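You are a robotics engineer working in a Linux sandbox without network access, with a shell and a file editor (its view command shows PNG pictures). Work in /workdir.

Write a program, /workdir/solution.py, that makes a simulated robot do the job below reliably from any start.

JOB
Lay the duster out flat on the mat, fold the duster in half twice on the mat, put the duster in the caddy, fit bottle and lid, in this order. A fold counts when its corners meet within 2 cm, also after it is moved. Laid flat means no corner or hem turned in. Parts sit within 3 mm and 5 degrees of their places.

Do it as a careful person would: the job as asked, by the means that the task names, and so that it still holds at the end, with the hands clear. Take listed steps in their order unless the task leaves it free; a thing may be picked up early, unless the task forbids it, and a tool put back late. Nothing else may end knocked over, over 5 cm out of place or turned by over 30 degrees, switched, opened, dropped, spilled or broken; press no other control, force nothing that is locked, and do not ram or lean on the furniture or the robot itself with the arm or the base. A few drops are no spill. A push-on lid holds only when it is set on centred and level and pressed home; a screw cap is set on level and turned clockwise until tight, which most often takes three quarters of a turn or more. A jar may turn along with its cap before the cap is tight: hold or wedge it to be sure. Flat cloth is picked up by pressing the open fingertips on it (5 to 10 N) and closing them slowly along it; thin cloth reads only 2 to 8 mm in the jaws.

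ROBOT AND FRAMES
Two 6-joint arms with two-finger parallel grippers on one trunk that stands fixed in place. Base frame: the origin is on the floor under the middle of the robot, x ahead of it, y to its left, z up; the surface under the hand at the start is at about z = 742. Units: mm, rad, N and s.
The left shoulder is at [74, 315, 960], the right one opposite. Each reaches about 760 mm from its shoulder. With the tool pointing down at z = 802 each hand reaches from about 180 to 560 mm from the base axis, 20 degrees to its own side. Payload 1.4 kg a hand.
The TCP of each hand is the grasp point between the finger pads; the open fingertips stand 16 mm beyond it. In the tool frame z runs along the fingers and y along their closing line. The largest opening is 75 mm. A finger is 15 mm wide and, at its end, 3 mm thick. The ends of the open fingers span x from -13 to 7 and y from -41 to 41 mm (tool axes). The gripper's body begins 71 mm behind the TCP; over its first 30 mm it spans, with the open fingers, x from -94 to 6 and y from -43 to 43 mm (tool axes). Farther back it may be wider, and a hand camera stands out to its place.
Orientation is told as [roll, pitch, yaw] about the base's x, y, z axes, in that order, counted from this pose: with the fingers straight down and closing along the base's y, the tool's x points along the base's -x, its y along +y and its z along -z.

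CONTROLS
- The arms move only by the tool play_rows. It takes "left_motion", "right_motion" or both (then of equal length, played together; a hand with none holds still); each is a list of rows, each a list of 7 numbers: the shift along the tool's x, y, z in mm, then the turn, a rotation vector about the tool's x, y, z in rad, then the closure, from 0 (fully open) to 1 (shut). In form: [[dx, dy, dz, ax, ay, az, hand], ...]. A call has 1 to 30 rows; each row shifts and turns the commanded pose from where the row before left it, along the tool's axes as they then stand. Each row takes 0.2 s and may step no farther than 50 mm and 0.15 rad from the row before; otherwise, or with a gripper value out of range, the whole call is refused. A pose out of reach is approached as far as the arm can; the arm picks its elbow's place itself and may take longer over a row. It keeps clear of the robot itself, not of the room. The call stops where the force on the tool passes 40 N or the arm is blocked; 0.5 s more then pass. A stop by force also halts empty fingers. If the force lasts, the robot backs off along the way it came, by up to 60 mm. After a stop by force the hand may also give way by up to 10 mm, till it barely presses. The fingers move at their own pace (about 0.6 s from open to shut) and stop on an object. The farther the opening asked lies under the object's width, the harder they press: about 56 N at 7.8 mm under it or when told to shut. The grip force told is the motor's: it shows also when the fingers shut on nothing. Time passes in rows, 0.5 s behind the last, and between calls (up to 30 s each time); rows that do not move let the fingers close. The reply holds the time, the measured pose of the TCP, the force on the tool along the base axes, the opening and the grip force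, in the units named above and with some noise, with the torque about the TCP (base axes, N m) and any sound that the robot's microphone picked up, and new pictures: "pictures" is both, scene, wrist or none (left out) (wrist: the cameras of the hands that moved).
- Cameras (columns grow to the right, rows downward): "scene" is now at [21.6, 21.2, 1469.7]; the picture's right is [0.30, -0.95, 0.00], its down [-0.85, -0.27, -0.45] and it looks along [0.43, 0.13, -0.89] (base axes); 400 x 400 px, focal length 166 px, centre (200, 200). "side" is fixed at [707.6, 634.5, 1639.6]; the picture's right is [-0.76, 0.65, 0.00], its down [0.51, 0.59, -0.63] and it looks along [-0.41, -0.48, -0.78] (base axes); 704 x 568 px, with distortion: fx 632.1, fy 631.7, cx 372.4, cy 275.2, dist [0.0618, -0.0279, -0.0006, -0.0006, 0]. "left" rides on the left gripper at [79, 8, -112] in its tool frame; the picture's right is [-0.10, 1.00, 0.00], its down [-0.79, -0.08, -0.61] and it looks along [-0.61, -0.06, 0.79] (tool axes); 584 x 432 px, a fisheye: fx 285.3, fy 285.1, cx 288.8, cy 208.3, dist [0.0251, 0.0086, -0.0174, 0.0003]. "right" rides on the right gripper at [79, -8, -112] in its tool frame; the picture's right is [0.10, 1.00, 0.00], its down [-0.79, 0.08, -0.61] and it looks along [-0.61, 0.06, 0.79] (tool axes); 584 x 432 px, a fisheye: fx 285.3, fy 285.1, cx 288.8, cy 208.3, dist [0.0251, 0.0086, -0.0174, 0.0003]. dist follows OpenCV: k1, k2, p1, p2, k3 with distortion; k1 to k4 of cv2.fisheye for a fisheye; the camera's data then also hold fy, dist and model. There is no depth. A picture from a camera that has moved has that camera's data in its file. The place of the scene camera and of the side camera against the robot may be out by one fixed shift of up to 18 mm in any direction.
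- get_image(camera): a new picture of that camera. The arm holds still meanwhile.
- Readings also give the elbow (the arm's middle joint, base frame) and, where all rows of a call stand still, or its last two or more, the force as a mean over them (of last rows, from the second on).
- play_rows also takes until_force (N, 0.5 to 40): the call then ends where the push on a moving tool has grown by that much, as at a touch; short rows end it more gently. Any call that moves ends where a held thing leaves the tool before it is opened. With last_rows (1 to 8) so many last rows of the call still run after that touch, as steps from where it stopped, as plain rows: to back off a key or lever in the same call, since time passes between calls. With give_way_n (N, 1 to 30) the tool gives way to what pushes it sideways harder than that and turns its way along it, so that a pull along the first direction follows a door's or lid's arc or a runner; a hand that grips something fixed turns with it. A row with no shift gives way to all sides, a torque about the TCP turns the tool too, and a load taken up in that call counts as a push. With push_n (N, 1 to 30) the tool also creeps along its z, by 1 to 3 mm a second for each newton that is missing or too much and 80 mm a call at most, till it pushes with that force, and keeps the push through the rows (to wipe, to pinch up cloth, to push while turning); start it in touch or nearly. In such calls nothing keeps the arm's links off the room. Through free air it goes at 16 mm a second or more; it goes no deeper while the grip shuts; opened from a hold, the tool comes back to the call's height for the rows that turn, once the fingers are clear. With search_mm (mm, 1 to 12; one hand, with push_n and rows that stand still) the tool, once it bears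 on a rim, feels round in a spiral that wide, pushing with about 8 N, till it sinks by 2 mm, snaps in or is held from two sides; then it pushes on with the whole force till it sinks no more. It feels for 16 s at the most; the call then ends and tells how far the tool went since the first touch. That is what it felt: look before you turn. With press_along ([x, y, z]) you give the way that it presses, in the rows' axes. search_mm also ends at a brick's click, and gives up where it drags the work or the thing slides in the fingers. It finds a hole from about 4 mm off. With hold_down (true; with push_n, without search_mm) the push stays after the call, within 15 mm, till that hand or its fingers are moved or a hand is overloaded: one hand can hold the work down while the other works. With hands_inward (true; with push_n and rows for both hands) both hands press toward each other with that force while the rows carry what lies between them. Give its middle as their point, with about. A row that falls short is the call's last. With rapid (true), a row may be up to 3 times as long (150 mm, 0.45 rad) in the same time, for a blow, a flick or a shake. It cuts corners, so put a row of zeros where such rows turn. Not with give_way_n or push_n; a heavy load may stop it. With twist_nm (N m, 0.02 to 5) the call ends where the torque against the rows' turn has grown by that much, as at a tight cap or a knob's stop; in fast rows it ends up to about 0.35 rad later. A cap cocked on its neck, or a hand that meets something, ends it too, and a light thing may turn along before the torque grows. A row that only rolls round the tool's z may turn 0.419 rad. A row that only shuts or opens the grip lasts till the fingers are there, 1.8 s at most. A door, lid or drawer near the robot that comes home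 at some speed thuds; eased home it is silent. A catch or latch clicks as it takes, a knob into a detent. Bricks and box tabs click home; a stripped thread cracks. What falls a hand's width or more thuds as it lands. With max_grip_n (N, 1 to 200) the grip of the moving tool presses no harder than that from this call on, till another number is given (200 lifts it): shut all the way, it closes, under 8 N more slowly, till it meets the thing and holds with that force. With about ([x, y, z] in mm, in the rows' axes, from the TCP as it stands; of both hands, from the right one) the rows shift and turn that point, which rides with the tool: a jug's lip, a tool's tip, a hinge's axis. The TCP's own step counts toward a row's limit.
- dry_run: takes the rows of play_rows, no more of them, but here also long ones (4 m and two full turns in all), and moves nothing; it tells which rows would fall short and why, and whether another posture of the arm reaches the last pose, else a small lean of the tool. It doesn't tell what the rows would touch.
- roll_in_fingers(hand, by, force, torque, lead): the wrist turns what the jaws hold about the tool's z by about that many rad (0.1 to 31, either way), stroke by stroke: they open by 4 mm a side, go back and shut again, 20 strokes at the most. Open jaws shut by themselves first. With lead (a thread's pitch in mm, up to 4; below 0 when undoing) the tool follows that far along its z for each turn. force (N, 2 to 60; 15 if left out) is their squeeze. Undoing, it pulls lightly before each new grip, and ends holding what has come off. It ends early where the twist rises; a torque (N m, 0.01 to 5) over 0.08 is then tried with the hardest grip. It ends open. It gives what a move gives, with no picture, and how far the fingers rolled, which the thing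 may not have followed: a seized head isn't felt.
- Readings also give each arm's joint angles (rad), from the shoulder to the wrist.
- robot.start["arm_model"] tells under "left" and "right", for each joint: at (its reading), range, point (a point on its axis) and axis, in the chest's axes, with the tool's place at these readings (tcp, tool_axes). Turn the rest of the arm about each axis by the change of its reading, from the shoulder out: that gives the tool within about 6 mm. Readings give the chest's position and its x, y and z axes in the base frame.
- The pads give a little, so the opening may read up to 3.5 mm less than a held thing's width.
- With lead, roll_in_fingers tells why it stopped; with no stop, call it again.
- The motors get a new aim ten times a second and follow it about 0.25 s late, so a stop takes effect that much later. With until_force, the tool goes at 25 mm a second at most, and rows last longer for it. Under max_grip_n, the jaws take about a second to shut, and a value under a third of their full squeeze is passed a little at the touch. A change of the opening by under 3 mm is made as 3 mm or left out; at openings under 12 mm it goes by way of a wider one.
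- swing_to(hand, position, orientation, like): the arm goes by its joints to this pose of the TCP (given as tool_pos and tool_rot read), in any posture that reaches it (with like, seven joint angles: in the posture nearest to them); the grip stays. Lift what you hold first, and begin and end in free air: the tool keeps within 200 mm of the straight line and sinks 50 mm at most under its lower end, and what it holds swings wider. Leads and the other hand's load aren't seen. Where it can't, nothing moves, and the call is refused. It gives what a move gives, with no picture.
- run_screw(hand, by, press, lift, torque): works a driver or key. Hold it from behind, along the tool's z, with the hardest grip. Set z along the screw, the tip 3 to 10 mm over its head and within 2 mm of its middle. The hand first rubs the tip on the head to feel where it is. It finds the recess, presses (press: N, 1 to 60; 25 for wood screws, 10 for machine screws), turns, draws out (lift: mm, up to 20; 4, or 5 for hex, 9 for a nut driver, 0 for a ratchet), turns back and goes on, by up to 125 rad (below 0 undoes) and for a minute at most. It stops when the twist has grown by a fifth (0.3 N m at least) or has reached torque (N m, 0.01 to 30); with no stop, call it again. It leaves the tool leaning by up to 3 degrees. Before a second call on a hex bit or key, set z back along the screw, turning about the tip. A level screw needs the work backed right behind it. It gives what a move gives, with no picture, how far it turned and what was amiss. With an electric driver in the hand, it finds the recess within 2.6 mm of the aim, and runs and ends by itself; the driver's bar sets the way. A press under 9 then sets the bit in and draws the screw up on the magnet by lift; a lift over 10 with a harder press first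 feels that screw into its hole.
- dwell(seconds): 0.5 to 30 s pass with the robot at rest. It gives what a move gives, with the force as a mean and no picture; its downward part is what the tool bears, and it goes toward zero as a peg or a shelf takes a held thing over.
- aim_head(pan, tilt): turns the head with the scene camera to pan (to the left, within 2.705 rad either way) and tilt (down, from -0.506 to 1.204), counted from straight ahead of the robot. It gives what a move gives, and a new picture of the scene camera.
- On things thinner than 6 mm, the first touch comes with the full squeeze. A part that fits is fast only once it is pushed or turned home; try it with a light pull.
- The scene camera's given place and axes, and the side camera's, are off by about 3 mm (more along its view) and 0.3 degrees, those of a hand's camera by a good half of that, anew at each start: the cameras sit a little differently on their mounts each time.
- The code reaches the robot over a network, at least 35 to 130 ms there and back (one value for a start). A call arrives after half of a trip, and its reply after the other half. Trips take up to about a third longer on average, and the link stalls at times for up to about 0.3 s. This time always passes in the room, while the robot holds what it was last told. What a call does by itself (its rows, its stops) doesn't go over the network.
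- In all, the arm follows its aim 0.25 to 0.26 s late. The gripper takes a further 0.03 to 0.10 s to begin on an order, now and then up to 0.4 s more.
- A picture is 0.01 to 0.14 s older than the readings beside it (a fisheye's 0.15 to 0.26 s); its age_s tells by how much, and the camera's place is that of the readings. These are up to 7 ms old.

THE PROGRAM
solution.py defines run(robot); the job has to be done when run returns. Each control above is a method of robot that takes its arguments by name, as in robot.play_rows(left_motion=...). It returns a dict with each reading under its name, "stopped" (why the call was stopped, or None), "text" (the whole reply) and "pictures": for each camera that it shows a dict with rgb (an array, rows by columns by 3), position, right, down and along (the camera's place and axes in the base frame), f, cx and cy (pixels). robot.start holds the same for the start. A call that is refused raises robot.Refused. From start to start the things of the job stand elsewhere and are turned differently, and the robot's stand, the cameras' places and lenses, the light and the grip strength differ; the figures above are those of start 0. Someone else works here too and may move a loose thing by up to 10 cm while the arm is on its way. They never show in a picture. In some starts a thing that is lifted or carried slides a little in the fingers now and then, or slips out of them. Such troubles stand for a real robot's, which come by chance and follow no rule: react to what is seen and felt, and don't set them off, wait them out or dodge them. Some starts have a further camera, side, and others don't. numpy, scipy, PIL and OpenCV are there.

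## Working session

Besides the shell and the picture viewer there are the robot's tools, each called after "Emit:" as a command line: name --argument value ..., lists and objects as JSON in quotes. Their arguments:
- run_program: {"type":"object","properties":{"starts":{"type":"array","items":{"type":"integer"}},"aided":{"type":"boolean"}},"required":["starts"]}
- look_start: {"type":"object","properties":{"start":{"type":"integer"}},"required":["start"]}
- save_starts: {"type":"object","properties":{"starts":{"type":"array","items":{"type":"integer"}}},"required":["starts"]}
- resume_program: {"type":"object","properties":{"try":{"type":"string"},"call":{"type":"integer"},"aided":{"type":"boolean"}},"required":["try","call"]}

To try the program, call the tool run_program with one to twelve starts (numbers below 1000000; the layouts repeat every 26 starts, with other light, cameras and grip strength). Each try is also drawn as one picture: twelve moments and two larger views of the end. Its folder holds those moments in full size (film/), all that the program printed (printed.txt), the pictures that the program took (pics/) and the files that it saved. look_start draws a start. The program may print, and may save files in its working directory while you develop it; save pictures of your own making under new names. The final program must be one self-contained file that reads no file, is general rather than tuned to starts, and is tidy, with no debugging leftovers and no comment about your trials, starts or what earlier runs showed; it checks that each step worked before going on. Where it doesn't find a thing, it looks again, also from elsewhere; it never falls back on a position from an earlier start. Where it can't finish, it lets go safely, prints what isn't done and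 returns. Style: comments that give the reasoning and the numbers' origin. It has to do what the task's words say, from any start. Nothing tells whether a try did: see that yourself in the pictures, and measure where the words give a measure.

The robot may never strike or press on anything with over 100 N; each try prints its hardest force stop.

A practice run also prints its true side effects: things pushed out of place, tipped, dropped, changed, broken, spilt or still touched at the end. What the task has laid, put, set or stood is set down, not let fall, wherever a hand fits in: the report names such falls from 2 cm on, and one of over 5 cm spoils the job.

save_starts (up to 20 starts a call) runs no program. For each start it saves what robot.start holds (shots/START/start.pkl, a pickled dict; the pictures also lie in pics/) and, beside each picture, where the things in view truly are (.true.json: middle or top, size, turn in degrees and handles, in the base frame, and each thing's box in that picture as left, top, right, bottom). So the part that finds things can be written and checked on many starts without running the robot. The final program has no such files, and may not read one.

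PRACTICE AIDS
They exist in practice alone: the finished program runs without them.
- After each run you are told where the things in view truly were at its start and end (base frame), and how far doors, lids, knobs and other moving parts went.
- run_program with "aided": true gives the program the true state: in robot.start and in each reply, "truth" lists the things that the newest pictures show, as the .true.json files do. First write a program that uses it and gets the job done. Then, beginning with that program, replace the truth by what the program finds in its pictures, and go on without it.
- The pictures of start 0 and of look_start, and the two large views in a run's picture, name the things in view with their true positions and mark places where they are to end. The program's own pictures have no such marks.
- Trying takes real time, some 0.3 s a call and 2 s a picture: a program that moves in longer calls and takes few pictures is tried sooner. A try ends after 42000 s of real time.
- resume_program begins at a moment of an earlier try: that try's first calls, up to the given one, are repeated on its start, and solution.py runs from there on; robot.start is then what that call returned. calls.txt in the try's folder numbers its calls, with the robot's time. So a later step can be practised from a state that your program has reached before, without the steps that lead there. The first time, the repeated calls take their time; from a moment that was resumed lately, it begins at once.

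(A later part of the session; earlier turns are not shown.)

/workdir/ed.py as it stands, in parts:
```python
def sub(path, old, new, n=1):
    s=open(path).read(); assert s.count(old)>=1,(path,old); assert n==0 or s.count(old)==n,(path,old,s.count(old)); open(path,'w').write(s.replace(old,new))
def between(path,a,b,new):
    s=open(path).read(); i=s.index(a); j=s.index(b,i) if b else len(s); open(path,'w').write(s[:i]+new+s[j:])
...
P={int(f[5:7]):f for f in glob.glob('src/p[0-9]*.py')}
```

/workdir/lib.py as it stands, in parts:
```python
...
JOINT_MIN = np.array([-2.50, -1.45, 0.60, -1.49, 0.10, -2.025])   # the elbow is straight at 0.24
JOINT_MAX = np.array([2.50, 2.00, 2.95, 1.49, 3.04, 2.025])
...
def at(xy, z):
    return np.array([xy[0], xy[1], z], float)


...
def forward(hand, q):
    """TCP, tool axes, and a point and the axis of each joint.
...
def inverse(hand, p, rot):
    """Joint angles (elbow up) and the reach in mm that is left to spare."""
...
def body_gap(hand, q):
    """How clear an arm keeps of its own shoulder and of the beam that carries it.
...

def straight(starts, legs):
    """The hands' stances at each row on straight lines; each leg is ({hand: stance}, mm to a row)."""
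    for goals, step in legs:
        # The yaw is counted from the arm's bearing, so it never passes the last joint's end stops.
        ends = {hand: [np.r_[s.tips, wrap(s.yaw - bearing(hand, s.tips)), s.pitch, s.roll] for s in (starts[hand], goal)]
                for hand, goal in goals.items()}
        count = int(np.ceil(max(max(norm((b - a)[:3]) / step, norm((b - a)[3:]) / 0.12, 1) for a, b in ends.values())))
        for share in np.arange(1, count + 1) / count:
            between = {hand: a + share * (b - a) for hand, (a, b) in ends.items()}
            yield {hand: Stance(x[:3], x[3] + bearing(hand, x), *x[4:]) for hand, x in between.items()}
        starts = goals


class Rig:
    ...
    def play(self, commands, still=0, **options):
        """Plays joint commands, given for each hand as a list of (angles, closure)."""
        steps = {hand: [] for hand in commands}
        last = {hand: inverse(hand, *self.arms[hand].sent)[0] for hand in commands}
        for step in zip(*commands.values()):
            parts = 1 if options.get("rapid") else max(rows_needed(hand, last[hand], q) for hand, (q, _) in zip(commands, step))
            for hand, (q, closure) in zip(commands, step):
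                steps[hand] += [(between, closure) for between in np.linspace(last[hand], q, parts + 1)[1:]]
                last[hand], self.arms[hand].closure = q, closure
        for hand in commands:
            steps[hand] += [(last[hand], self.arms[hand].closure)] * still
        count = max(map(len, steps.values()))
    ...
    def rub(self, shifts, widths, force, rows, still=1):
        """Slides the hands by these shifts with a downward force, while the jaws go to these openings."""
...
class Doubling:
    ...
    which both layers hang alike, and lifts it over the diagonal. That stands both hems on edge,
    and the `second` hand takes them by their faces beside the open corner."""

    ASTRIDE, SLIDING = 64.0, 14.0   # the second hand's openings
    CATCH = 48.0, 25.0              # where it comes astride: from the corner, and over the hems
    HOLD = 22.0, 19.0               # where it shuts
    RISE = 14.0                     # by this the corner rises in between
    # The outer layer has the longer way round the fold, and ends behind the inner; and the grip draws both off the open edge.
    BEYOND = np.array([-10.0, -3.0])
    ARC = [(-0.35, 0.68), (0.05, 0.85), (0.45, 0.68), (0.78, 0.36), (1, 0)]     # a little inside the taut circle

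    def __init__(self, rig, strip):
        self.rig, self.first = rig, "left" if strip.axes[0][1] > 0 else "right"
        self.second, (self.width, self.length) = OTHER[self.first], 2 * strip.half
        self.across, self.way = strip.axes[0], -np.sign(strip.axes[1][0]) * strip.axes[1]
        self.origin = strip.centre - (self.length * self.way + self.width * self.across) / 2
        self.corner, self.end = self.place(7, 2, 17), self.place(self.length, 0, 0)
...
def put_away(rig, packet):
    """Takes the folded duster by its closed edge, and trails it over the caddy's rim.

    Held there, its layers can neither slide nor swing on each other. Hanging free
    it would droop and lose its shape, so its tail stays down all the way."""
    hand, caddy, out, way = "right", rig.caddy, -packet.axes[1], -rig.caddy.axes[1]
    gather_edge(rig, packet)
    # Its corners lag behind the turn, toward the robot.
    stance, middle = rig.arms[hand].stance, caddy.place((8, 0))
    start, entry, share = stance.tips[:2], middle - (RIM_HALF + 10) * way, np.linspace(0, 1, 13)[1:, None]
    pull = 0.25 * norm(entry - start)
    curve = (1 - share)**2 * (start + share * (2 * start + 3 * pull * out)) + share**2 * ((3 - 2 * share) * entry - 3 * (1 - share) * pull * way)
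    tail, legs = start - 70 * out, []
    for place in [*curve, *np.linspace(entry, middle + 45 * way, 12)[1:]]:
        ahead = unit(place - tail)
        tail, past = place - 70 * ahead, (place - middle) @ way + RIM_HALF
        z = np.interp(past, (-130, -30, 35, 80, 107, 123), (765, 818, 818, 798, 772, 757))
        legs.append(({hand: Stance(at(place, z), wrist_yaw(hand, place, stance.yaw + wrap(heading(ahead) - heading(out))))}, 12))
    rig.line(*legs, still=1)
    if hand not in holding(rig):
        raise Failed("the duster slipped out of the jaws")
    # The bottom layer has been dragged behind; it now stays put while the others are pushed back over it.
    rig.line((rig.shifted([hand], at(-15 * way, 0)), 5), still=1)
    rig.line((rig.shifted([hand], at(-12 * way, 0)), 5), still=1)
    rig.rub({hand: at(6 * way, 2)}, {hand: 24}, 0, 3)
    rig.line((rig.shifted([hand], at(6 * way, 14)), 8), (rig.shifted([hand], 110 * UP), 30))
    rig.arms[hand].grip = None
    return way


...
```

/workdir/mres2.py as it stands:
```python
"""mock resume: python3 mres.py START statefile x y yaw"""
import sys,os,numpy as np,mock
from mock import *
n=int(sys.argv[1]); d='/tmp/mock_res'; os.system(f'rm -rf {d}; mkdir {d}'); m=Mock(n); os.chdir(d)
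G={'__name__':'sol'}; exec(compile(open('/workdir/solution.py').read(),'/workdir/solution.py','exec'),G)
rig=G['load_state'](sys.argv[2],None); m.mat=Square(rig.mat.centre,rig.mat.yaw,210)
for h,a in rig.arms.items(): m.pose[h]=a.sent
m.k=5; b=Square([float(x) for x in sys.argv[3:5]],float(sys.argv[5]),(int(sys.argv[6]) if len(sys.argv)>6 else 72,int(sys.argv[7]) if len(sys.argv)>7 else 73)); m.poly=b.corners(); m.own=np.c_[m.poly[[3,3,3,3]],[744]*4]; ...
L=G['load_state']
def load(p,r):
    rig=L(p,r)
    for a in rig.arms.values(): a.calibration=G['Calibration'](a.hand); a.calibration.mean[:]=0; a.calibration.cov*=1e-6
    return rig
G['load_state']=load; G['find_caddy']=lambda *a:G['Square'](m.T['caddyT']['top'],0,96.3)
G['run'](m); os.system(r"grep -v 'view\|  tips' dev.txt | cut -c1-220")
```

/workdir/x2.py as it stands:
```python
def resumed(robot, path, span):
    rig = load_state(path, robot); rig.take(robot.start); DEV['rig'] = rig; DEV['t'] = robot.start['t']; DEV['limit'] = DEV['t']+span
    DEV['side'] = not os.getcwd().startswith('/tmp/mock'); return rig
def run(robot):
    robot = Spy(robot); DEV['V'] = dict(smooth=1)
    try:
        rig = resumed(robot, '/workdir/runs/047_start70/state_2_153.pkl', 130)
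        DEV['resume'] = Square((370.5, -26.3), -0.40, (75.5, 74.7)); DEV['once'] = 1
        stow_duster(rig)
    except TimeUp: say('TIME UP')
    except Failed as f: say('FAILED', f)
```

```bash
cd /workdir; cat > pp.py <<'EOF'
from ed import *
sub(P[3],'''def straight(starts, legs):''','''def off_body(hand, q):
    """These joint angles; or, where the robot would stop short of its own body, those of that pose a little further ahead."""
    for _ in range(8):
        lacking = 2 - body_gap(hand, q)
        if lacking <= 0:
            break
        p, rot = forward(hand, q)[:2]
        q = np.clip(inverse(hand, p + (lacking + 1, 0, 0), rot)[0], JOINT_MIN - 0.03, JOINT_MAX + 0.03)
    return q


def straight(starts, legs):''')
sub(P[3],'''        steps = {hand: [] for hand in commands}
        last =''','''        commands = {hand: [(off_body(hand, q), closure) for q, closure in rows] for hand, rows in commands.items()}
        steps = {hand: [] for hand in commands}
        last =''')
sub(P[9],"BEYOND = np.array([-10.0, -3.0])","BEYOND = np.array([-5.0, -3.0])")
sub(P[9],"middle + 45 * way, 12)[1:]]","middle + 25 * way, 11)[1:]]")
between(P[9],"    # The bottom layer has been dragged behind; it now","    rig.rub({hand: at(6 * way, 2)}","")
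EOF
python3 pp.py; sed 's/680/740/' e24.py > e25.py; ./build.sh dev e25.py; python3 - <<'EOF'
from lib import *
for h,q in (('left',[0.948, 0.763, 1.72, 0.281, 1.571, 1.216]),('left',[1.05, 0.763, 1.76, 0.281, 1.571, 1.216]),('left',[1.2,.8,1.7,.3,1.5,1.2])):
    q=np.array(q); r=off_body(h,q); print(body_gap(h,q),body_gap(h,r),forward(h,r)[0]-forward(h,q)[0])
EOF
(time python3 mock.py 3) 2>&1 | tail -22 | cut -c1-200; ./build.sh dev x2.py; python3 mres2.py 18 /workdir/runs/047_start70/state_2_153.pkl 370.5 -26.3 -0.40 73 | tail -5 | cut -c1-150; ./build.sh dev e25.py; python3 f11.py 052 053 | cut -c1-200 | tail -30
```

```text
-0.6277248725471338 2.9999999999999716 [ 3.62772487e+00 -5.68434189e-14 -1.13686838e-13]
-24.0 2.999999999999943 [5.07475677e+01 8.52651283e-14 0.00000000e+00]
-24.0 2.999999999999943 [ 1.11597937e+02 -5.68434189e-14  0.00000000e+00]
laid [422.49797803 -54.68124202] [-0.18661694 -0.98243275] [-0.51851309 -0.85506969]
while handling the duster: the first fold is not neat
laid [311.85210078 -16.31186184] [-0.99985404  0.01708522] [-0.99987619 -0.01573571]
3 ended 740.6000000000009

real	1m42.474s
user	1m52.952s
sys	0m2.541s
[26 48s] SMOOTH [-69.4  69.2] [-69.4  82.3]
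[32 58s] slid right lacking [ -7.9 -10.3] z 749.50 F [0. 0. 0.]
[35 62s] in caddy -26.42
[35 62s] PK after (along,left,z) [[0, 0, 0], [0, 0, 0], [0, 0, 0]] at [-117.5  417.2  744. ] max 0.00 open 0.23 top 806.00 tips [ 467.4 -351.   978.3]
[35 62s] FOLD size [140.  140.1] at [ 440. -345.] yaw -1.57 stray -0.69 0.90 spread 0.23 gaps [0. 0. 0. 0. 0. 0.] top 806.00 open 0.23
0 052_86  before  11,  0, 1 near 41 | shut  14 | final  19,  4,  5 | inner   4, -8 outer -15,-12,16 | max 40 xy 39
0 052_89  before   5, 10, 9 near 16 | shut   4 | final  12,  5, -4 | inner  10,  7 outer  -2,  2, 6 | max 20 xy 20
0 052_93  before   4,  1, 0 near 16 | shut  19 | final  25,  0, -3 | inner  10,  8 outer -15,  8,12 | max 25 xy 25
0 052_96  before  -4, -2, 0 near  2 | shut   7 | final  12, 11, -2 | inner  12,  9 outer   0, -2,13 | max 19 xy 16
0 052_97  before   0,  0, 4 near  4 | shut   7 | final  12, 11, -1 | inner   0,  8 outer -11, -3,10 | max 16 xy 16
0 053_101 before   1,  3, 4 near  6 | shut  10 | final  14,  5,  6 | inner   5,  3 outer  -9, -1, 5 | max 16 xy 15
0 053_103 before   3,  6, 4 near 20 | shut   6 | final  12,  7, -6 | inner   8,  0 outer  -3, -6,19 | max 21 xy 15
0 053_104 before   1, -2, 6 near  3 | shut   9 | final  14,  1,-12 | inner  -1, -1 outer -15, -2,16 | max 22 xy 16
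0 053_105 before  14,-12,10 near 13 | shut  18 | final  25, -6, -5 | inner  10,  5 outer -14, 11, 6 | max 26 xy 26
0 053_107 before   0,  3,12 near  4 | shut  11 | final  17, 15, -8 | inner  12, 11 outer  -5, -3, 9 | max 24 xy 23
0 053_109 before  -1, -2, 1 near  4 | shut  11 | final  15,  5,  3 | inner   1,  3 outer -14, -1, 6 | max 16 xy 16
1 052_90  before  -3, -3, 1 near 23 | shut  -3 | final   4,  4, -1 | inner   5, -6 outer   1,-10, 6 | max 23 xy 23
1 052_91  before -10,-26,12 near 10 | shut  10 | final  12,  5,  6 | inner   2, -8 outer -10,-13,11 | max 22 xy 19
1 052_92  before  -4,  0, 2 near  7 | shut  -1 | final   3,  4, -2 | inner   1,  3 outer  -1,  0, 7 | max  7 xy  6
1 052_95  before  -1,  1, 7 near 31 | shut  -0 | final  12,  6,-10 | inner  10, -7 outer  -2,-13,11 | max 26 xy 24
1 052_96  before  -4, -3, 0 near 10 | shut  -1 | final   3,  0, -3 | inner   4,  2 outer   1,  2, 9 | max  9 xy  7
1 053_106 before  -6, -2, 0 near  6 | shut  -1 | final   4,  6,  0 | inner  -3,  1 outer  -7, -4,11 | max 15 xy 11
1 053_108 before  -3, -6, 2 near  2 | shut  -0 | final   6,  3, -2 | inner  -3,  0 outer  -9, -3, 6 | max 11 xy  9
```

Emit:
run_program --starts '[110,111,112,113,114,115,116,117,118,119,120,121]' --aided true

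```text
start 110: the program ran to its end; ended at 745 s after 361 calls; force stops 0; side effects: lc duster is still touched; picture: runs/056_start110/film.png
truly, at the start (base frame, mm): duster middle [467.0, 32.0, 763.0], its own corners [[451.0, 24.0, 746.0], [493.0, -43.0, 761.0], [436.0, 91.0, 767.0], [462.0, 144.0, 744.0]], 20% lying open; mat top [480.0, 50.0, 742.0], turned -90.0 degrees; caddy top [440.0, -295.0, 744.0], turned -90.0 degrees; polish bottle middle [507.0, 321.0, 792.0], turned 44.0 degrees; caddy lid middle [517.0, 499.0, 760.0], turned 166.0 degrees; caddy middle [464.0, -295.0, 767.0], turned -90.0 degrees
truly, at the end (base frame, mm): duster middle [403.0, 59.0, 778.0], its own corners [[305.0, 144.0, 743.0], [442.0, 112.0, 870.0], [447.0, 126.0, 870.0], [315.0, 150.0, 743.0]], 30% lying open; mat top [480.0, 50.0, 742.0], turned -90.0 degrees; caddy top [440.0, -297.0, 744.0], turned -91.0 degrees; polish bottle middle [507.0, 321.0, 792.0], turned 44.0 degrees; caddy lid middle [517.0, 499.0, 760.0], turned 166.0 degrees; caddy middle [464.0, -297.0, 767.0], turned -91.0 degrees; leaflet middle [837.0, -69.0, 873.0], turned -81.0 degrees

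start 111: the program ran to its end; ended at 494 s after 257 calls; force stops 0; side effects: none; picture: runs/056_start111/film.png
truly, at the start (base frame, mm): duster middle [399.0, 76.0, 761.0], its own corners [[392.0, 62.0, 743.0], [414.0, -21.0, 746.0], [360.0, 146.0, 772.0], [415.0, 189.0, 743.0]], 25% lying open; mat top [380.0, 100.0, 742.0], turned -90.0 degrees; caddy top [340.0, -245.0, 744.0], turned -90.0 degrees; polish bottle middle [583.0, 398.0, 792.0], turned 11.0 degrees; caddy lid middle [336.0, 450.0, 760.0], turned 46.0 degrees; caddy middle [364.0, -245.0, 767.0], turned -90.0 degrees
truly, at the end (base frame, mm): duster middle [338.0, -233.0, 751.0], its own corners [[268.0, -163.0, 751.0], [279.0, -159.0, 745.0], [272.0, -162.0, 754.0], [268.0, -165.0, 753.0]], 23% lying open; mat top [380.0, 100.0, 742.0], turned -90.0 degrees; caddy top [340.0, -245.0, 744.0], turned -90.0 degrees; polish bottle middle [583.0, 398.0, 792.0], turned 11.0 degrees; caddy lid middle [336.0, 450.0, 760.0], turned 46.0 degrees; caddy middle [364.0, -245.0, 767.0], turned -90.0 degrees

start 112: the program ran to its end; ended at 742 s after 356 calls; force stops 0; side effects: none; picture: runs/056_start112/film.png
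truly, at the start (base frame, mm): duster middle [508.0, 116.0, 766.0], its own corners [[512.0, 105.0, 743.0], [532.0, 33.0, 746.0], [475.0, 153.0, 775.0], [523.0, 207.0, 744.0]], 20% lying open; mat top [430.0, 50.0, 742.0], turned -90.0 degrees; caddy top [390.0, -295.0, 744.0], turned -90.0 degrees; polish bottle middle [706.0, 302.0, 792.0], turned 102.0 degrees; caddy lid middle [423.0, 431.0, 760.0], turned 166.0 degrees; caddy middle [414.0, -295.0, 767.0], turned -90.0 degrees
truly, at the end (base frame, mm): duster middle [387.0, -282.0, 750.0], its own corners [[310.0, -219.0, 747.0], [318.0, -215.0, 747.0], [308.0, -234.0, 758.0], [306.0, -224.0, 747.0]], 24% lying open; mat top [430.0, 50.0, 742.0], turned -90.0 degrees; caddy top [390.0, -295.0, 744.0], turned -90.0 degrees; polish bottle middle [706.0, 302.0, 792.0], turned 102.0 degrees; caddy lid middle [423.0, 431.0, 760.0], turned 166.0 degrees; caddy middle [414.0, -295.0, 767.0], turned -90.0 degrees

start 113: the program ran to its end; ended at 638 s after 322 calls; force stops 0; side effects: none; picture: runs/056_start113/film.png
truly, at the start (base frame, mm): duster middle [598.0, 169.0, 762.0], its own corners [[583.0, 161.0, 743.0], [610.0, 75.0, 747.0], [609.0, 235.0, 768.0], [617.0, 264.0, 743.0]], 24% lying open; mat top [530.0, 150.0, 742.0], turned -90.0 degrees; caddy top [490.0, -195.0, 744.0], turned -90.0 degrees; polish bottle middle [708.0, 423.0, 792.0], turned 168.0 degrees; caddy lid middle [445.0, 467.0, 761.0], turned -143.0 degrees; caddy middle [514.0, -195.0, 767.0], turned -90.0 degrees
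truly, at the end (base frame, mm): duster middle [489.0, -193.0, 751.0], its own corners [[423.0, -124.0, 745.0], [418.0, -121.0, 749.0], [426.0, -119.0, 753.0], [431.0, -120.0, 745.0]], 24% lying open; mat top [530.0, 150.0, 742.0], turned -90.0 degrees; caddy top [490.0, -200.0, 744.0], turned -91.0 degrees; polish bottle middle [708.0, 423.0, 792.0], turned 168.0 degrees; caddy lid middle [445.0, 467.0, 761.0], turned -143.0 degrees; caddy middle [514.0, -200.0, 767.0], turned -91.0 degrees

start 114: the program ran to its end; ended at 742 s after 326 calls; force stops 0; side effects: none; picture: runs/056_start114/film.png
truly, at the start (base frame, mm): duster middle [447.0, 104.0, 764.0], its own corners [[449.0, 103.0, 744.0], [510.0, 50.0, 743.0], [448.0, 167.0, 769.0], [445.0, 227.0, 743.0]], 20% lying open; mat top [480.0, 100.0, 742.0], turned -90.0 degrees; caddy top [440.0, -245.0, 744.0], turned -90.0 degrees; polish bottle middle [564.0, 494.0, 792.0], turned -88.0 degrees; caddy lid middle [418.0, 580.0, 760.0], turned -96.0 degrees; caddy middle [464.0, -245.0, 767.0], turned -90.0 degrees
truly, at the end (base frame, mm): duster middle [488.0, 123.0, 751.0], its own corners [[641.0, -7.0, 746.0], [516.0, 173.0, 758.0], [334.0, 185.0, 743.0], [517.0, 192.0, 743.0]], 36% lying open; mat top [480.0, 100.0, 742.0], turned -90.0 degrees; caddy top [440.0, -245.0, 744.0], turned -90.0 degrees; polish bottle middle [564.0, 494.0, 792.0], turned -88.0 degrees; caddy lid middle [418.0, 580.0, 760.0], turned -96.0 degrees; caddy middle [464.0, -245.0, 767.0], turned -90.0 degrees

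start 115: the program ran to its end; ended at 743 s after 355 calls; force stops 0; side effects: lc duster is still touched; picture: runs/056_start115/film.png
truly, at the start (base frame, mm): duster middle [580.0, 109.0, 765.0], its own corners [[586.0, 107.0, 743.0], [646.0, 44.0, 743.0], [573.0, 174.0, 753.0], [574.0, 212.0, 744.0]], 23% lying open; mat top [530.0, 100.0, 742.0], turned -90.0 degrees; caddy top [490.0, -245.0, 744.0], turned -90.0 degrees; polish bottle middle [754.0, 393.0, 792.0], turned 179.0 degrees; caddy lid middle [492.0, 443.0, 760.0], turned -14.0 degrees; caddy middle [514.0, -245.0, 767.0], turned -90.0 degrees
truly, at the end (base frame, mm): duster middle [483.0, -120.0, 791.0], its own corners [[405.0, -117.0, 743.0], [400.0, -124.0, 743.0], [403.0, -128.0, 749.0], [425.0, -112.0, 743.0]], 14% lying open; mat top [530.0, 100.0, 742.0], turned -90.0 degrees; caddy top [490.0, -245.0, 744.0], turned -90.0 degrees; polish bottle middle [754.0, 393.0, 792.0], turned 179.0 degrees; caddy lid middle [492.0, 443.0, 760.0], turned -14.0 degrees; caddy middle [514.0, -245.0, 767.0], turned -90.0 degrees; leaflet middle [866.0, 124.0, 873.0], turned -89.0 degrees

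start 116: the program ran to its end; ended at 743 s after 351 calls; force stops 0; side effects: none; picture: runs/056_start116/film.png
truly, at the start (base frame, mm): duster middle [474.0, 141.0, 763.0], its own corners [[491.0, 145.0, 743.0], [497.0, 56.0, 753.0], [500.0, 198.0, 761.0], [501.0, 248.0, 743.0]], 24% lying open; mat top [480.0, 150.0, 742.0], turned -90.0 degrees; caddy top [440.0, -195.0, 744.0], turned -90.0 degrees; polish bottle middle [736.0, 417.0, 792.0], turned -101.0 degrees; caddy lid middle [421.0, 558.0, 760.0], turned -118.0 degrees; caddy middle [464.0, -195.0, 767.0], turned -90.0 degrees
truly, at the end (base frame, mm): duster middle [451.0, -151.0, 769.0], its own corners [[373.0, -111.0, 749.0], [380.0, -108.0, 745.0], [452.0, -51.0, 772.0], [490.0, -35.0, 775.0]], 28% lying open; mat top [480.0, 150.0, 742.0], turned -90.0 degrees; caddy top [440.0, -195.0, 744.0], turned -90.0 degrees; polish bottle middle [736.0, 417.0, 792.0], turned -101.0 degrees; caddy lid middle [421.0, 558.0, 760.0], turned -118.0 degrees; caddy middle [464.0, -195.0, 767.0], turned -90.0 degrees

start 117: the program ran to its end; ended at 740 s after 348 calls; force stops 0; side effects: none; picture: runs/056_start117/film.png
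truly, at the start (base frame, mm): duster middle [488.0, -54.0, 765.0], its own corners [[495.0, -65.0, 743.0], [535.0, -142.0, 750.0], [484.0, -2.0, 782.0], [506.0, 38.0, 743.0]], 24% lying open; mat top [480.0, 0.0, 742.0], turned -90.0 degrees; caddy top [440.0, -345.0, 744.0], turned -90.0 degrees; polish bottle middle [612.0, 278.0, 792.0], turned 95.0 degrees; caddy lid middle [407.0, 299.0, 761.0], turned -157.0 degrees; caddy middle [464.0, -345.0, 767.0], turned -90.0 degrees
truly, at the end (base frame, mm): duster middle [407.0, -38.0, 745.0], its own corners [[546.0, -190.0, 743.0], [317.0, -152.0, 743.0], [271.0, 120.0, 743.0], [545.0, 86.0, 757.0]], 93% lying open; mat top [480.0, 0.0, 742.0], turned -90.0 degrees; caddy top [440.0, -345.0, 744.0], turned -90.0 degrees; polish bottle middle [612.0, 278.0, 792.0], turned 95.0 degrees; caddy lid middle [407.0, 299.0, 761.0], turned -157.0 degrees; caddy middle [464.0, -345.0, 767.0], turned -90.0 degrees; leaflet middle [808.0, 1.0, 873.0], turned -90.0 degrees

start 118: the program ran to its end; ended at 733 s after 353 calls; force stops 0; side effects: none; picture: runs/056_start118/film.png
truly, at the start (base frame, mm): duster middle [471.0, 20.0, 762.0], its own corners [[479.0, 15.0, 743.0], [521.0, -73.0, 743.0], [438.0, 68.0, 762.0], [466.0, 119.0, 743.0]], 21% lying open; mat top [430.0, 0.0, 742.0], turned -90.0 degrees; caddy top [390.0, -345.0, 744.0], turned -90.0 degrees; polish bottle middle [546.0, 336.0, 792.0], turned 2.0 degrees; caddy lid middle [388.0, 395.0, 760.0], turned -14.0 degrees; caddy middle [414.0, -345.0, 767.0], turned -90.0 degrees
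truly, at the end (base frame, mm): duster middle [388.0, -331.0, 752.0], its own corners [[319.0, -264.0, 753.0], [313.0, -268.0, 747.0], [316.0, -265.0, 746.0], [321.0, -264.0, 745.0]], 24% lying open; mat top [430.0, 0.0, 742.0], turned -90.0 degrees; caddy top [390.0, -345.0, 744.0], turned -90.0 degrees; polish bottle middle [546.0, 336.0, 792.0], turned 2.0 degrees; caddy lid middle [388.0, 395.0, 760.0], turned -14.0 degrees; caddy middle [414.0, -345.0, 767.0], turned -90.0 degrees

start 119: the program ran to its end; ended at 736 s after 364 calls; force stops 0; side effects: none; picture: runs/056_start119/film.png
truly, at the start (base frame, mm): duster middle [457.0, 90.0, 766.0], its own corners [[454.0, 79.0, 745.0], [504.0, 23.0, 743.0], [455.0, 166.0, 773.0], [432.0, 176.0, 743.0]], 23% lying open; mat top [480.0, 100.0, 742.0], turned -90.0 degrees; caddy top [440.0, -245.0, 744.0], turned -90.0 degrees; polish bottle middle [472.0, 334.0, 792.0], turned -104.0 degrees; caddy lid middle [461.0, 491.0, 760.0], turned 84.0 degrees; caddy middle [464.0, -245.0, 767.0], turned -90.0 degrees
truly, at the end (base frame, mm): duster middle [441.0, -241.0, 751.0], its own corners [[383.0, -168.0, 747.0], [394.0, -162.0, 749.0], [367.0, -174.0, 752.0], [361.0, -179.0, 751.0]], 26% lying open; mat top [480.0, 100.0, 742.0], turned -90.0 degrees; caddy top [440.0, -245.0, 744.0], turned -90.0 degrees; polish bottle middle [472.0, 334.0, 792.0], turned -104.0 degrees; caddy lid middle [461.0, 491.0, 760.0], turned 84.0 degrees; caddy middle [464.0, -245.0, 767.0], turned -90.0 degrees

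start 120: the program ran to its end; ended at 741 s after 347 calls; force stops 0; side effects: none; picture: runs/056_start120/film.png
truly, at the start (base frame, mm): duster middle [473.0, 5.0, 765.0], its own corners [[478.0, -7.0, 743.0], [527.0, -65.0, 743.0], [468.0, 70.0, 769.0], [521.0, 110.0, 743.0]], 19% lying open; mat top [480.0, 0.0, 742.0], turned -90.0 degrees; caddy top [440.0, -345.0, 744.0], turned -90.0 degrees; polish bottle middle [635.0, 290.0, 792.0], turned 38.0 degrees; caddy lid middle [473.0, 371.0, 760.0], turned 98.0 degrees; caddy middle [464.0, -345.0, 767.0], turned -90.0 degrees
truly, at the end (base frame, mm): duster middle [441.0, -345.0, 753.0], its own corners [[369.0, -290.0, 761.0], [387.0, -320.0, 750.0], [360.0, -294.0, 747.0], [371.0, -275.0, 745.0]], 24% lying open; mat top [480.0, 0.0, 742.0], turned -90.0 degrees; caddy top [440.0, -345.0, 744.0], turned -90.0 degrees; polish bottle middle [635.0, 290.0, 792.0], turned 38.0 degrees; caddy lid middle [473.0, 371.0, 760.0], turned 98.0 degrees; caddy middle [464.0, -345.0, 767.0], turned -90.0 degrees

start 121: the program ran to its end; ended at 744 s after 350 calls; force stops 0; side effects: lc duster is still touched; picture: runs/056_start121/film.png
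truly, at the start (base frame, mm): duster middle [434.0, 84.0, 768.0], its own corners [[439.0, 86.0, 745.0], [483.0, 11.0, 743.0], [402.0, 122.0, 774.0], [444.0, 184.0, 745.0]], 18% lying open; mat top [480.0, 100.0, 742.0], turned -90.0 degrees; caddy top [440.0, -245.0, 744.0], turned -90.0 degrees; polish bottle middle [624.0, 383.0, 792.0], turned 105.0 degrees; caddy lid middle [438.0, 506.0, 760.0], turned -176.0 degrees; caddy middle [464.0, -245.0, 767.0], turned -90.0 degrees
truly, at the end (base frame, mm): duster middle [441.0, 69.0, 750.0], its own corners [[549.0, 211.0, 764.0], [306.0, 216.0, 749.0], [297.0, -72.0, 743.0], [551.0, -59.0, 771.0]], 87% lying open; mat top [480.0, 100.0, 742.0], turned -90.0 degrees; caddy top [440.0, -245.0, 744.0], turned -90.0 degrees; polish bottle middle [624.0, 383.0, 792.0], turned 105.0 degrees; caddy lid middle [438.0, 506.0, 760.0], turned -176.0 degrees; caddy middle [464.0, -245.0, 767.0], turned -90.0 degrees; leaflet middle [863.0, 79.0, 873.0], turned -96.0 degrees
```

```bash
cd /workdir; rm -rf old/src_056; cp -r src old/src_056; python3 sm.py 056 2>&1 | cut -c1-330; python3 f11.py 056 | cut -c1-200; grep -H "SPIN\|FAILED\|VERDICT\|STOPPED\|SHORT" runs/056_*/dev.txt | sed 's/runs.056_start//; s/.dev.txt:/ /' | cut -c1-150
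```

```text
110 .20 dL+.44 dL+dL+dL-.89 i.90 L+.86 i.89 i.88 L-.89 i.93 i.94 i.98 i.99 i.98 i1.00 1.00 F[146x302]18/19@712
111 .25 dL+dL-.85 i.87 L-.89 i.93 i.99 i.98 F[147x297]6/9@362 F[149x147]11@421 F[135x152]15@490
112 .20 dL+.32 dL+dL-.89 i.88 L+.92 i.96 i.98 i1.00 i.98 i.99 i.99 .97 i.99 i1.00 F[148x297]6/27@633 F[151x149]16@694
113 .24 dL+dL-.83 i.85 i.89 xi.90 L-.91 i.97 i.99 i1.00 i1.00 .98 i.99 F[149x300]3/13@507 F[150x147]14@566 F[138x152]14@633
114 .20 dL+.37 dL+dL-.42 dL+.27 dL+.40 dL+.33 dL+.37 L+.32 dL+.36
115 .23 dL+.35 dL+dL-.43 L-.38 dL+dL-.71 L+.85 i.96 xi.99 i.99 .99 i.99 F[146x305]17/29@648 F[149x146]24@706
116 .24 dL+dL-.68 L+.90 i.95 i.98 .64 L-.83 i.90 i.96 i.95 i.97 .98 i.99 i1.00 F[147x299]2/6@610 F[150x148]10@671
117 .24 dL+.74 L-.89 i.96 i1.00 i1.00 F[148x298]6/9@310 F[146x148]10@372 F[132x150]14@447 .23 d.21 dL+.58 L-.88 i.91 i.93
118 .21 dL+dL-.58 dL+dL-.76 L+.92 i.96 i.97 i.98 i1.00 .96 i1.00 i1.00 F[144x293]2/6@594 F[148x148]14@655 F[138x152]9@729
119 .23 dL+.42 L-.77 .37 dL+.37 L-.89 i.88 L+.92 i.97 i.98 .87 i.98 i1.00 F[148x296]2/6@600 F[150x147]25@660 F[144x156]37@731
120 .19 dL+.31 L-dL+.75 L-.86 i.88 i.85 L+.81 L-.82 i.89 i.93 i.97 xi.97 i.98 F[147x299]4/34@624 F[150x148]39@691
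121 .18 dL+dL-.84 i.91 xi.98 i.99 x.99 F[148x296]1/3@313 F[147x152]25@370 F[158x152]29@441 .19 dL+.40 dL+dL-.79
1 056_111 before  -6,  0, 2 near  9 | shut  -2 | final   2,  3, -2 | inner   2,  1 outer   0, -1,12 | max 11 xy  4
1 056_112 before -13,  8,22 near  6 | shut  -3 | final   6,  3,-12 | inner  11,  8 outer   5,  5,15 | max 16 xy 16
1 056_113 before  -9,-10, 2 near  3 | shut   3 | final  12,  3, -7 | inner   6, -1 outer  -6, -4, 9 | max 14 xy 12
1 056_115 before -15, -1, 8 near 29 | shut  -3 | final   6,  4, -6 | inner  14, -4 outer   8, -8,10 | max 24 xy 24
1 056_116 before  -6,  0, 2 near  2 | shut  -5 | final   5,  3, -7 | inner   6, -2 outer   1, -5, 9 | max 10 xy  8
1 056_117 before  -9, -3, 1 near  6 | shut  -5 | final   3,  3, -4 | inner   3, -3 outer   0, -6, 8 | max  9 xy  7
1 056_118 before  -2, -3, 5 near  2 | shut   1 | final   8,  7, -9 | inner   5,  7 outer  -3,  0,12 | max 14 xy 11
1 056_119 before  -2, -1, 0 near  6 | shut   3 | final  12,  9, -1 | inner  22,  9 outer  10,  0, 7 | max 25 xy 25
1 056_120 before -27, 21,-3 near  4 | shut -16 | final -12, 30,-10 | inner -25, 28 outer -13, -2,17 | max 39 xy 39
1 056_121 before   1,  0, 1 near  4 | shut   2 | final  10,  5,  0 | inner  -1, -6 outer -11,-11,19 | max 25 xy 18
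110 [309 640s] SPIN [457.3   5.4] twist 1.73 cost 0.41 (165, -0.1)
111 [255 490s] VERDICT seen True true 14.87 {'stack': 9.0}
112 [234 501s] SPIN [439.   19.2] twist 1.65 cost 0.08 (165, 0.2)
113 [196 410s] SPIN [498.8 127.1] twist 1.71 cost 0.52 (165, 0.2)
113 [320 633s] VERDICT seen True true 13.64 {'stack': 9.0}
115 [255 553s] SPIN [507.7  73.3] twist 1.80 cost 0.40 (165, 0.2)
116 [127 278s] SPIN [469.6 108. ] twist 1.63 cost 0.26 (165, 0.2)
116 [216 481s] SPIN [441.7 110.6] twist 1.66 cost 0.24 (165, 0.2)
117 [216 447s] VERDICT seen True true 13.93 {'stack': 9.0}
118 [213 464s] SPIN [452.2 -21.6] twist 1.51 cost 0.07 (165, 0.2)
118 [351 729s] VERDICT seen True true 9.38 {'stack': 9.0}
119 [85 182s] STOPPED stopped in row 10 (left hand): the held thing left the tool; the commanded pose is now the measured one | 
119 [85 182s] SHORT [] gap 48.60 [[0.417, 0.941, 0.711, 1.216, 1.426, 0.13], [0.778, 0.311, 1.687, 1.023, 1.598, 0.626]]
119 [221 467s] SPIN [470.8  58. ] twist 1.62 cost 0.59 (125, 0.2)
119 [362 731s] VERDICT seen True true 37.18 {'stack': 9.0}
121 [219 441s] VERDICT seen True true 28.71 {'stack': 9.0}
```

```bash
cd /workdir; for d in runs/056_start*; do echo -n "${d#runs/056_start}: "; grep "GRAIN\|SPIN\|lay way\|SKEW" $d/dev.txt | awk '{ if($3=="GRAIN") printf "%s%s ", $4,$6; else if($3=="SPIN") printf "SPIN "; else if ($3=="SKEW") printf "FOLD "; else printf "L " }'; echo; done; grep -H "PK " runs/056_*/dev.txt | sed 's/runs.056_start//; s/.dev.txt:/ /; s/(along,left,z)//; s/ tips.*//; s/, /,/g' | tr -s ' ' | grep -v "shut\|entry" | cut -c1-150
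```

```text
110: L L L L 1.99p0 2.39p0 L 2.73p0 L 1.32p0 1.28p0 2.59p0 1.36p0 1.35p0 2.34p0 1.70p0 SPIN 1.10p1 FOLD 
111: L L L 1.06p1 1.17p1 1.13p1 FOLD 
112: L L L L 2.89p0 2.56p0 1.84p0 1.78p0 1.79p0 2.43p0 1.79p0 SPIN 1.21p1 1.08p1 1.15p1 FOLD 
113: L L 2.68p0 2.95p0 L 1.47p0 1.33p0 1.50p0 1.91p0 1.51p0 SPIN 1.07p1 0.97p1 FOLD 
114: L L L L L L L L L 
115: L L L L L L L 2.39p0 2.94p0 3.12p0 SPIN 1.07p1 1.13p1 FOLD 
116: L L L 1.29p0 1.85p0 1.44p0 SPIN L 2.23p0 2.42p0 2.04p0 2.12p0 SPIN 1.14p1 1.12p1 1.18p1 FOLD 
117: L L 1.26p1 1.12p1 0.96p1 FOLD L L 1.64p0 1.44p0 
118: L L L L L 1.43p0 1.19p0 1.16p0 1.72p0 1.11p0 SPIN 1.12p1 1.10p1 1.04p1 FOLD 
119: L L L L 1.29p0 L 2.59p0 2.90p0 1.85p0 SPIN 0.90p1 0.73p1 FOLD 
120: L L L L L L 1.16p1 1.10p1 1.13p1 1.11p1 1.05p1 FOLD 
121: L L 1.17p1 1.07p1 1.03p1 1.04p1 FOLD L L L L 
111 [216 429s] PK before [[-1,-4,7],[1,-4,9],[-2,-2,11]] at [-40.9 398.7 749.8] max 11.36 open 0.26 top 756.00
111 [231 448s] PK held [[1,-6,7],[4,-6,9],[2,-4,11]] at [-54.5 379.9 749.8] max 11.75 open 0.20 top 783.00
111 [236 460s] PK inside [[5,-10,6],[7,-10,10],[4,-6,10]] at [-79.4 56.4 751.5] max 15.78 open 0.19 top 788.00
111 [241 467s] PK free [[5,-9,6],[7,-9,9],[4,-6,10]] at [-79.9 57.4 751.2] max 14.53 open 0.22 top 779.00
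111 [255 490s] PK after [[4,-11,6],[6,-11,8],[3,-7,9]] at [-67.3 81.3 750.8] max 14.87 open 0.23 top 775.00
112 [333 703s] PK before [[8,-14,1],[0,-5,2],[5,-7,13]] at [-81.1 396.5 748. ] max 16.19 open 0.27 top 762.00
112 [348 723s] PK held [[7,-15,-1],[0,-5,1],[19,-15,6]] at [-91.6 388.5 746.5] max 24.78 open 0.22 top 773.00
112 [353 734s] PK inside [[9,-12,-1],[4,-7,-1],[20,-7,10]] at [-79.6 67.5 750. ] max 23.43 open 0.21 top 781.00
113 [281 574s] PK before [[1,-2,1],[-1,-7,1],[-4,4,8]] at [-148.5 326. 745.5] max 13.93 open 0.26 top 761.00
113 [296 593s] PK held [[2,-2,1],[0,-8,1],[-5,3,8]] at [-160.7 302.6 745.5] max 14.21 open 0.18 top 783.00
113 [301 605s] PK inside [[5,-8,0],[3,-14,3],[-1,-6,8]] at [-83.8 48.1 747.8] max 14.63 open 0.17 top 790.00
113 [306 613s] PK free [[5,-7,0],[3,-13,3],[-1,-4,7]] at [-84.8 47.1 747.5] max 13.67 open 0.22 top 782.00
113 [320 633s] PK after [[4,-8,0],[1,-13,4],[-1,-5,8]] at [-67.7 77.1 748. ] max 13.64 open 0.24 top 771.00
115 [339 715s] PK before [[-7,-23,3],[-12,-15,5],[-12,-18,9]] at [-95.9 362.5 747.2] max 24.27 open 0.26 top 763.00
115 [354 736s] PK held [[-3,-26,3],[-7,-19,5],[3,-24,6]] at [-104.2 357.7 746.5] max 26.25 open 0.20 top 785.00
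116 [315 679s] PK before [[-3,-8,1],[-1,-1,1],[-6,-2,8]] at [-134.5 349.5 745.5] max 10.05 open 0.26 top 760.00
116 [329 702s] PK held [[11,-14,1],[12,-7,2],[8,-9,8]] at [-143. 341. 745.8] max 18.38 open 0.22 top 777.00
116 [334 714s] PK inside [[90,-120,-28],[17,-38,-2],[93,-126,-24]] at [-22.6 109.6 759.5] max 158.43 open 0.26 top 821.00
116 [339 722s] PK free [[89,-120,-29],[16,-38,-3],[93,-127,-25]] at [-22.9 110.1 759.8] max 159.38 open 0.29 top 822.00
117 [177 382s] PK before [[2,-5,1],[-2,-6,3],[-5,-3,7]] at [-119.8 500.3 745.8] max 9.70 open 0.26 top 761.00
117 [191 403s] PK held [[2,-6,1],[-3,-7,3],[-5,-5,5]] at [-128.8 484.6 745.2] max 8.77 open 0.20 top 783.00
117 [197 418s] PK inside [[5,-9,1],[1,-13,3],[0,-13,6]] at [-71.5 65.7 747.5] max 14.32 open 0.18 top 789.00
117 [202 425s] PK free [[5,-9,1],[2,-12,3],[0,-12,5]] at [-72. 66.4 747.2] max 13.00 open 0.22 top 779.00
117 [216 447s] PK after [[5,-9,1],[1,-13,3],[0,-13,5]] at [-71.5 80.7 747.2] max 13.93 open 0.24 top 777.00
118 [312 666s] PK before [[7,-6,2],[-1,-2,2],[0,2,11]] at [-92. 435.5 746.8] max 14.07 open 0.26 top 756.00
118 [327 687s] PK held [[5,-6,1],[-1,-1,2],[-2,2,11]] at [-97.4 414.5 746.5] max 14.14 open 0.19 top 785.00
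118 [332 699s] PK inside [[3,-7,2],[1,-4,1],[-1,-1,8]] at [-69.8 62.1 747.8] max 9.38 open 0.19 top 790.00
118 [337 706s] PK free [[3,-8,2],[1,-4,1],[-1,-2,8]] at [-70.3 63.1 747.8] max 9.38 open 0.23 top 778.00
118 [351 729s] PK after [[4,-8,2],[1,-5,1],[0,-2,8]] at [-72.6 78.6 747.8] max 9.38 open 0.24 top 774.00
119 [322 668s] PK before [[-1,1,4],[9,-22,4],[0,-10,5]] at [-125.1 395.3 747.2] max 24.74 open 0.26 top 766.00
119 [337 688s] PK held [[0,0,2],[10,-23,1],[5,-13,3]] at [-137.7 373.6 747.5] max 24.76 open 0.20 top 791.00
119 [343 700s] PK inside [[8,-9,-2],[23,-30,2],[17,-25,2]] at [-74.2 40.6 748.5] max 37.85 open 0.19 top 799.00
119 [348 708s] PK free [[8,-9,-1],[24,-29,2],[18,-25,3]] at [-75.9 43.1 749. ] max 37.70 open 0.23 top 785.00
119 [362 731s] PK after [[6,-11,-2],[17,-33,2],[12,-27,3]] at [-64.8 73.8 749.8] max 37.18 open 0.26 top 776.00
120 [323 700s] PK before [[1,-3,1],[26,27,6],[-2,12,16]] at [-116.2 492.4 748.8] max 39.15 open 0.27 top 761.00
120 [338 720s] PK held [[13,-7,1],[40,21,5],[8,10,13]] at [-126.2 471.4 747.8] max 45.40 open 0.21 top 786.00
120 [344 734s] PK inside [[18,-11,2],[45,16,4],[15,-1,17]] at [-67.2 49. 750.8] max 47.93 open 0.20 top 791.00
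121 [179 379s] PK before [[-3,0,1],[-8,1,18],[-13,11,18]] at [-121.5 401.3 752.2] max 24.90 open 0.27 top 761.00
121 [194 402s] PK held [[13,-5,1],[12,-5,18],[8,3,19]] at [-130.7 388.8 752.5] max 22.09 open 0.22 top 790.00
121 [200 414s] PK inside [[24,-10,0],[23,-11,15],[20,-6,17]] at [-79.2 60.6 753. ] max 29.58 open 0.21 top 793.00
121 [205 422s] PK free [[24,-10,0],[23,-11,14],[20,-6,16]] at [-79.2 61.6 752.5] max 29.09 open 0.27 top 768.00
121 [219 441s] PK after [[23,-11,0],[22,-12,14],[20,-7,16]] at [-77. 65.1 752.5] max 28.71 open 0.27 top 767.00
```

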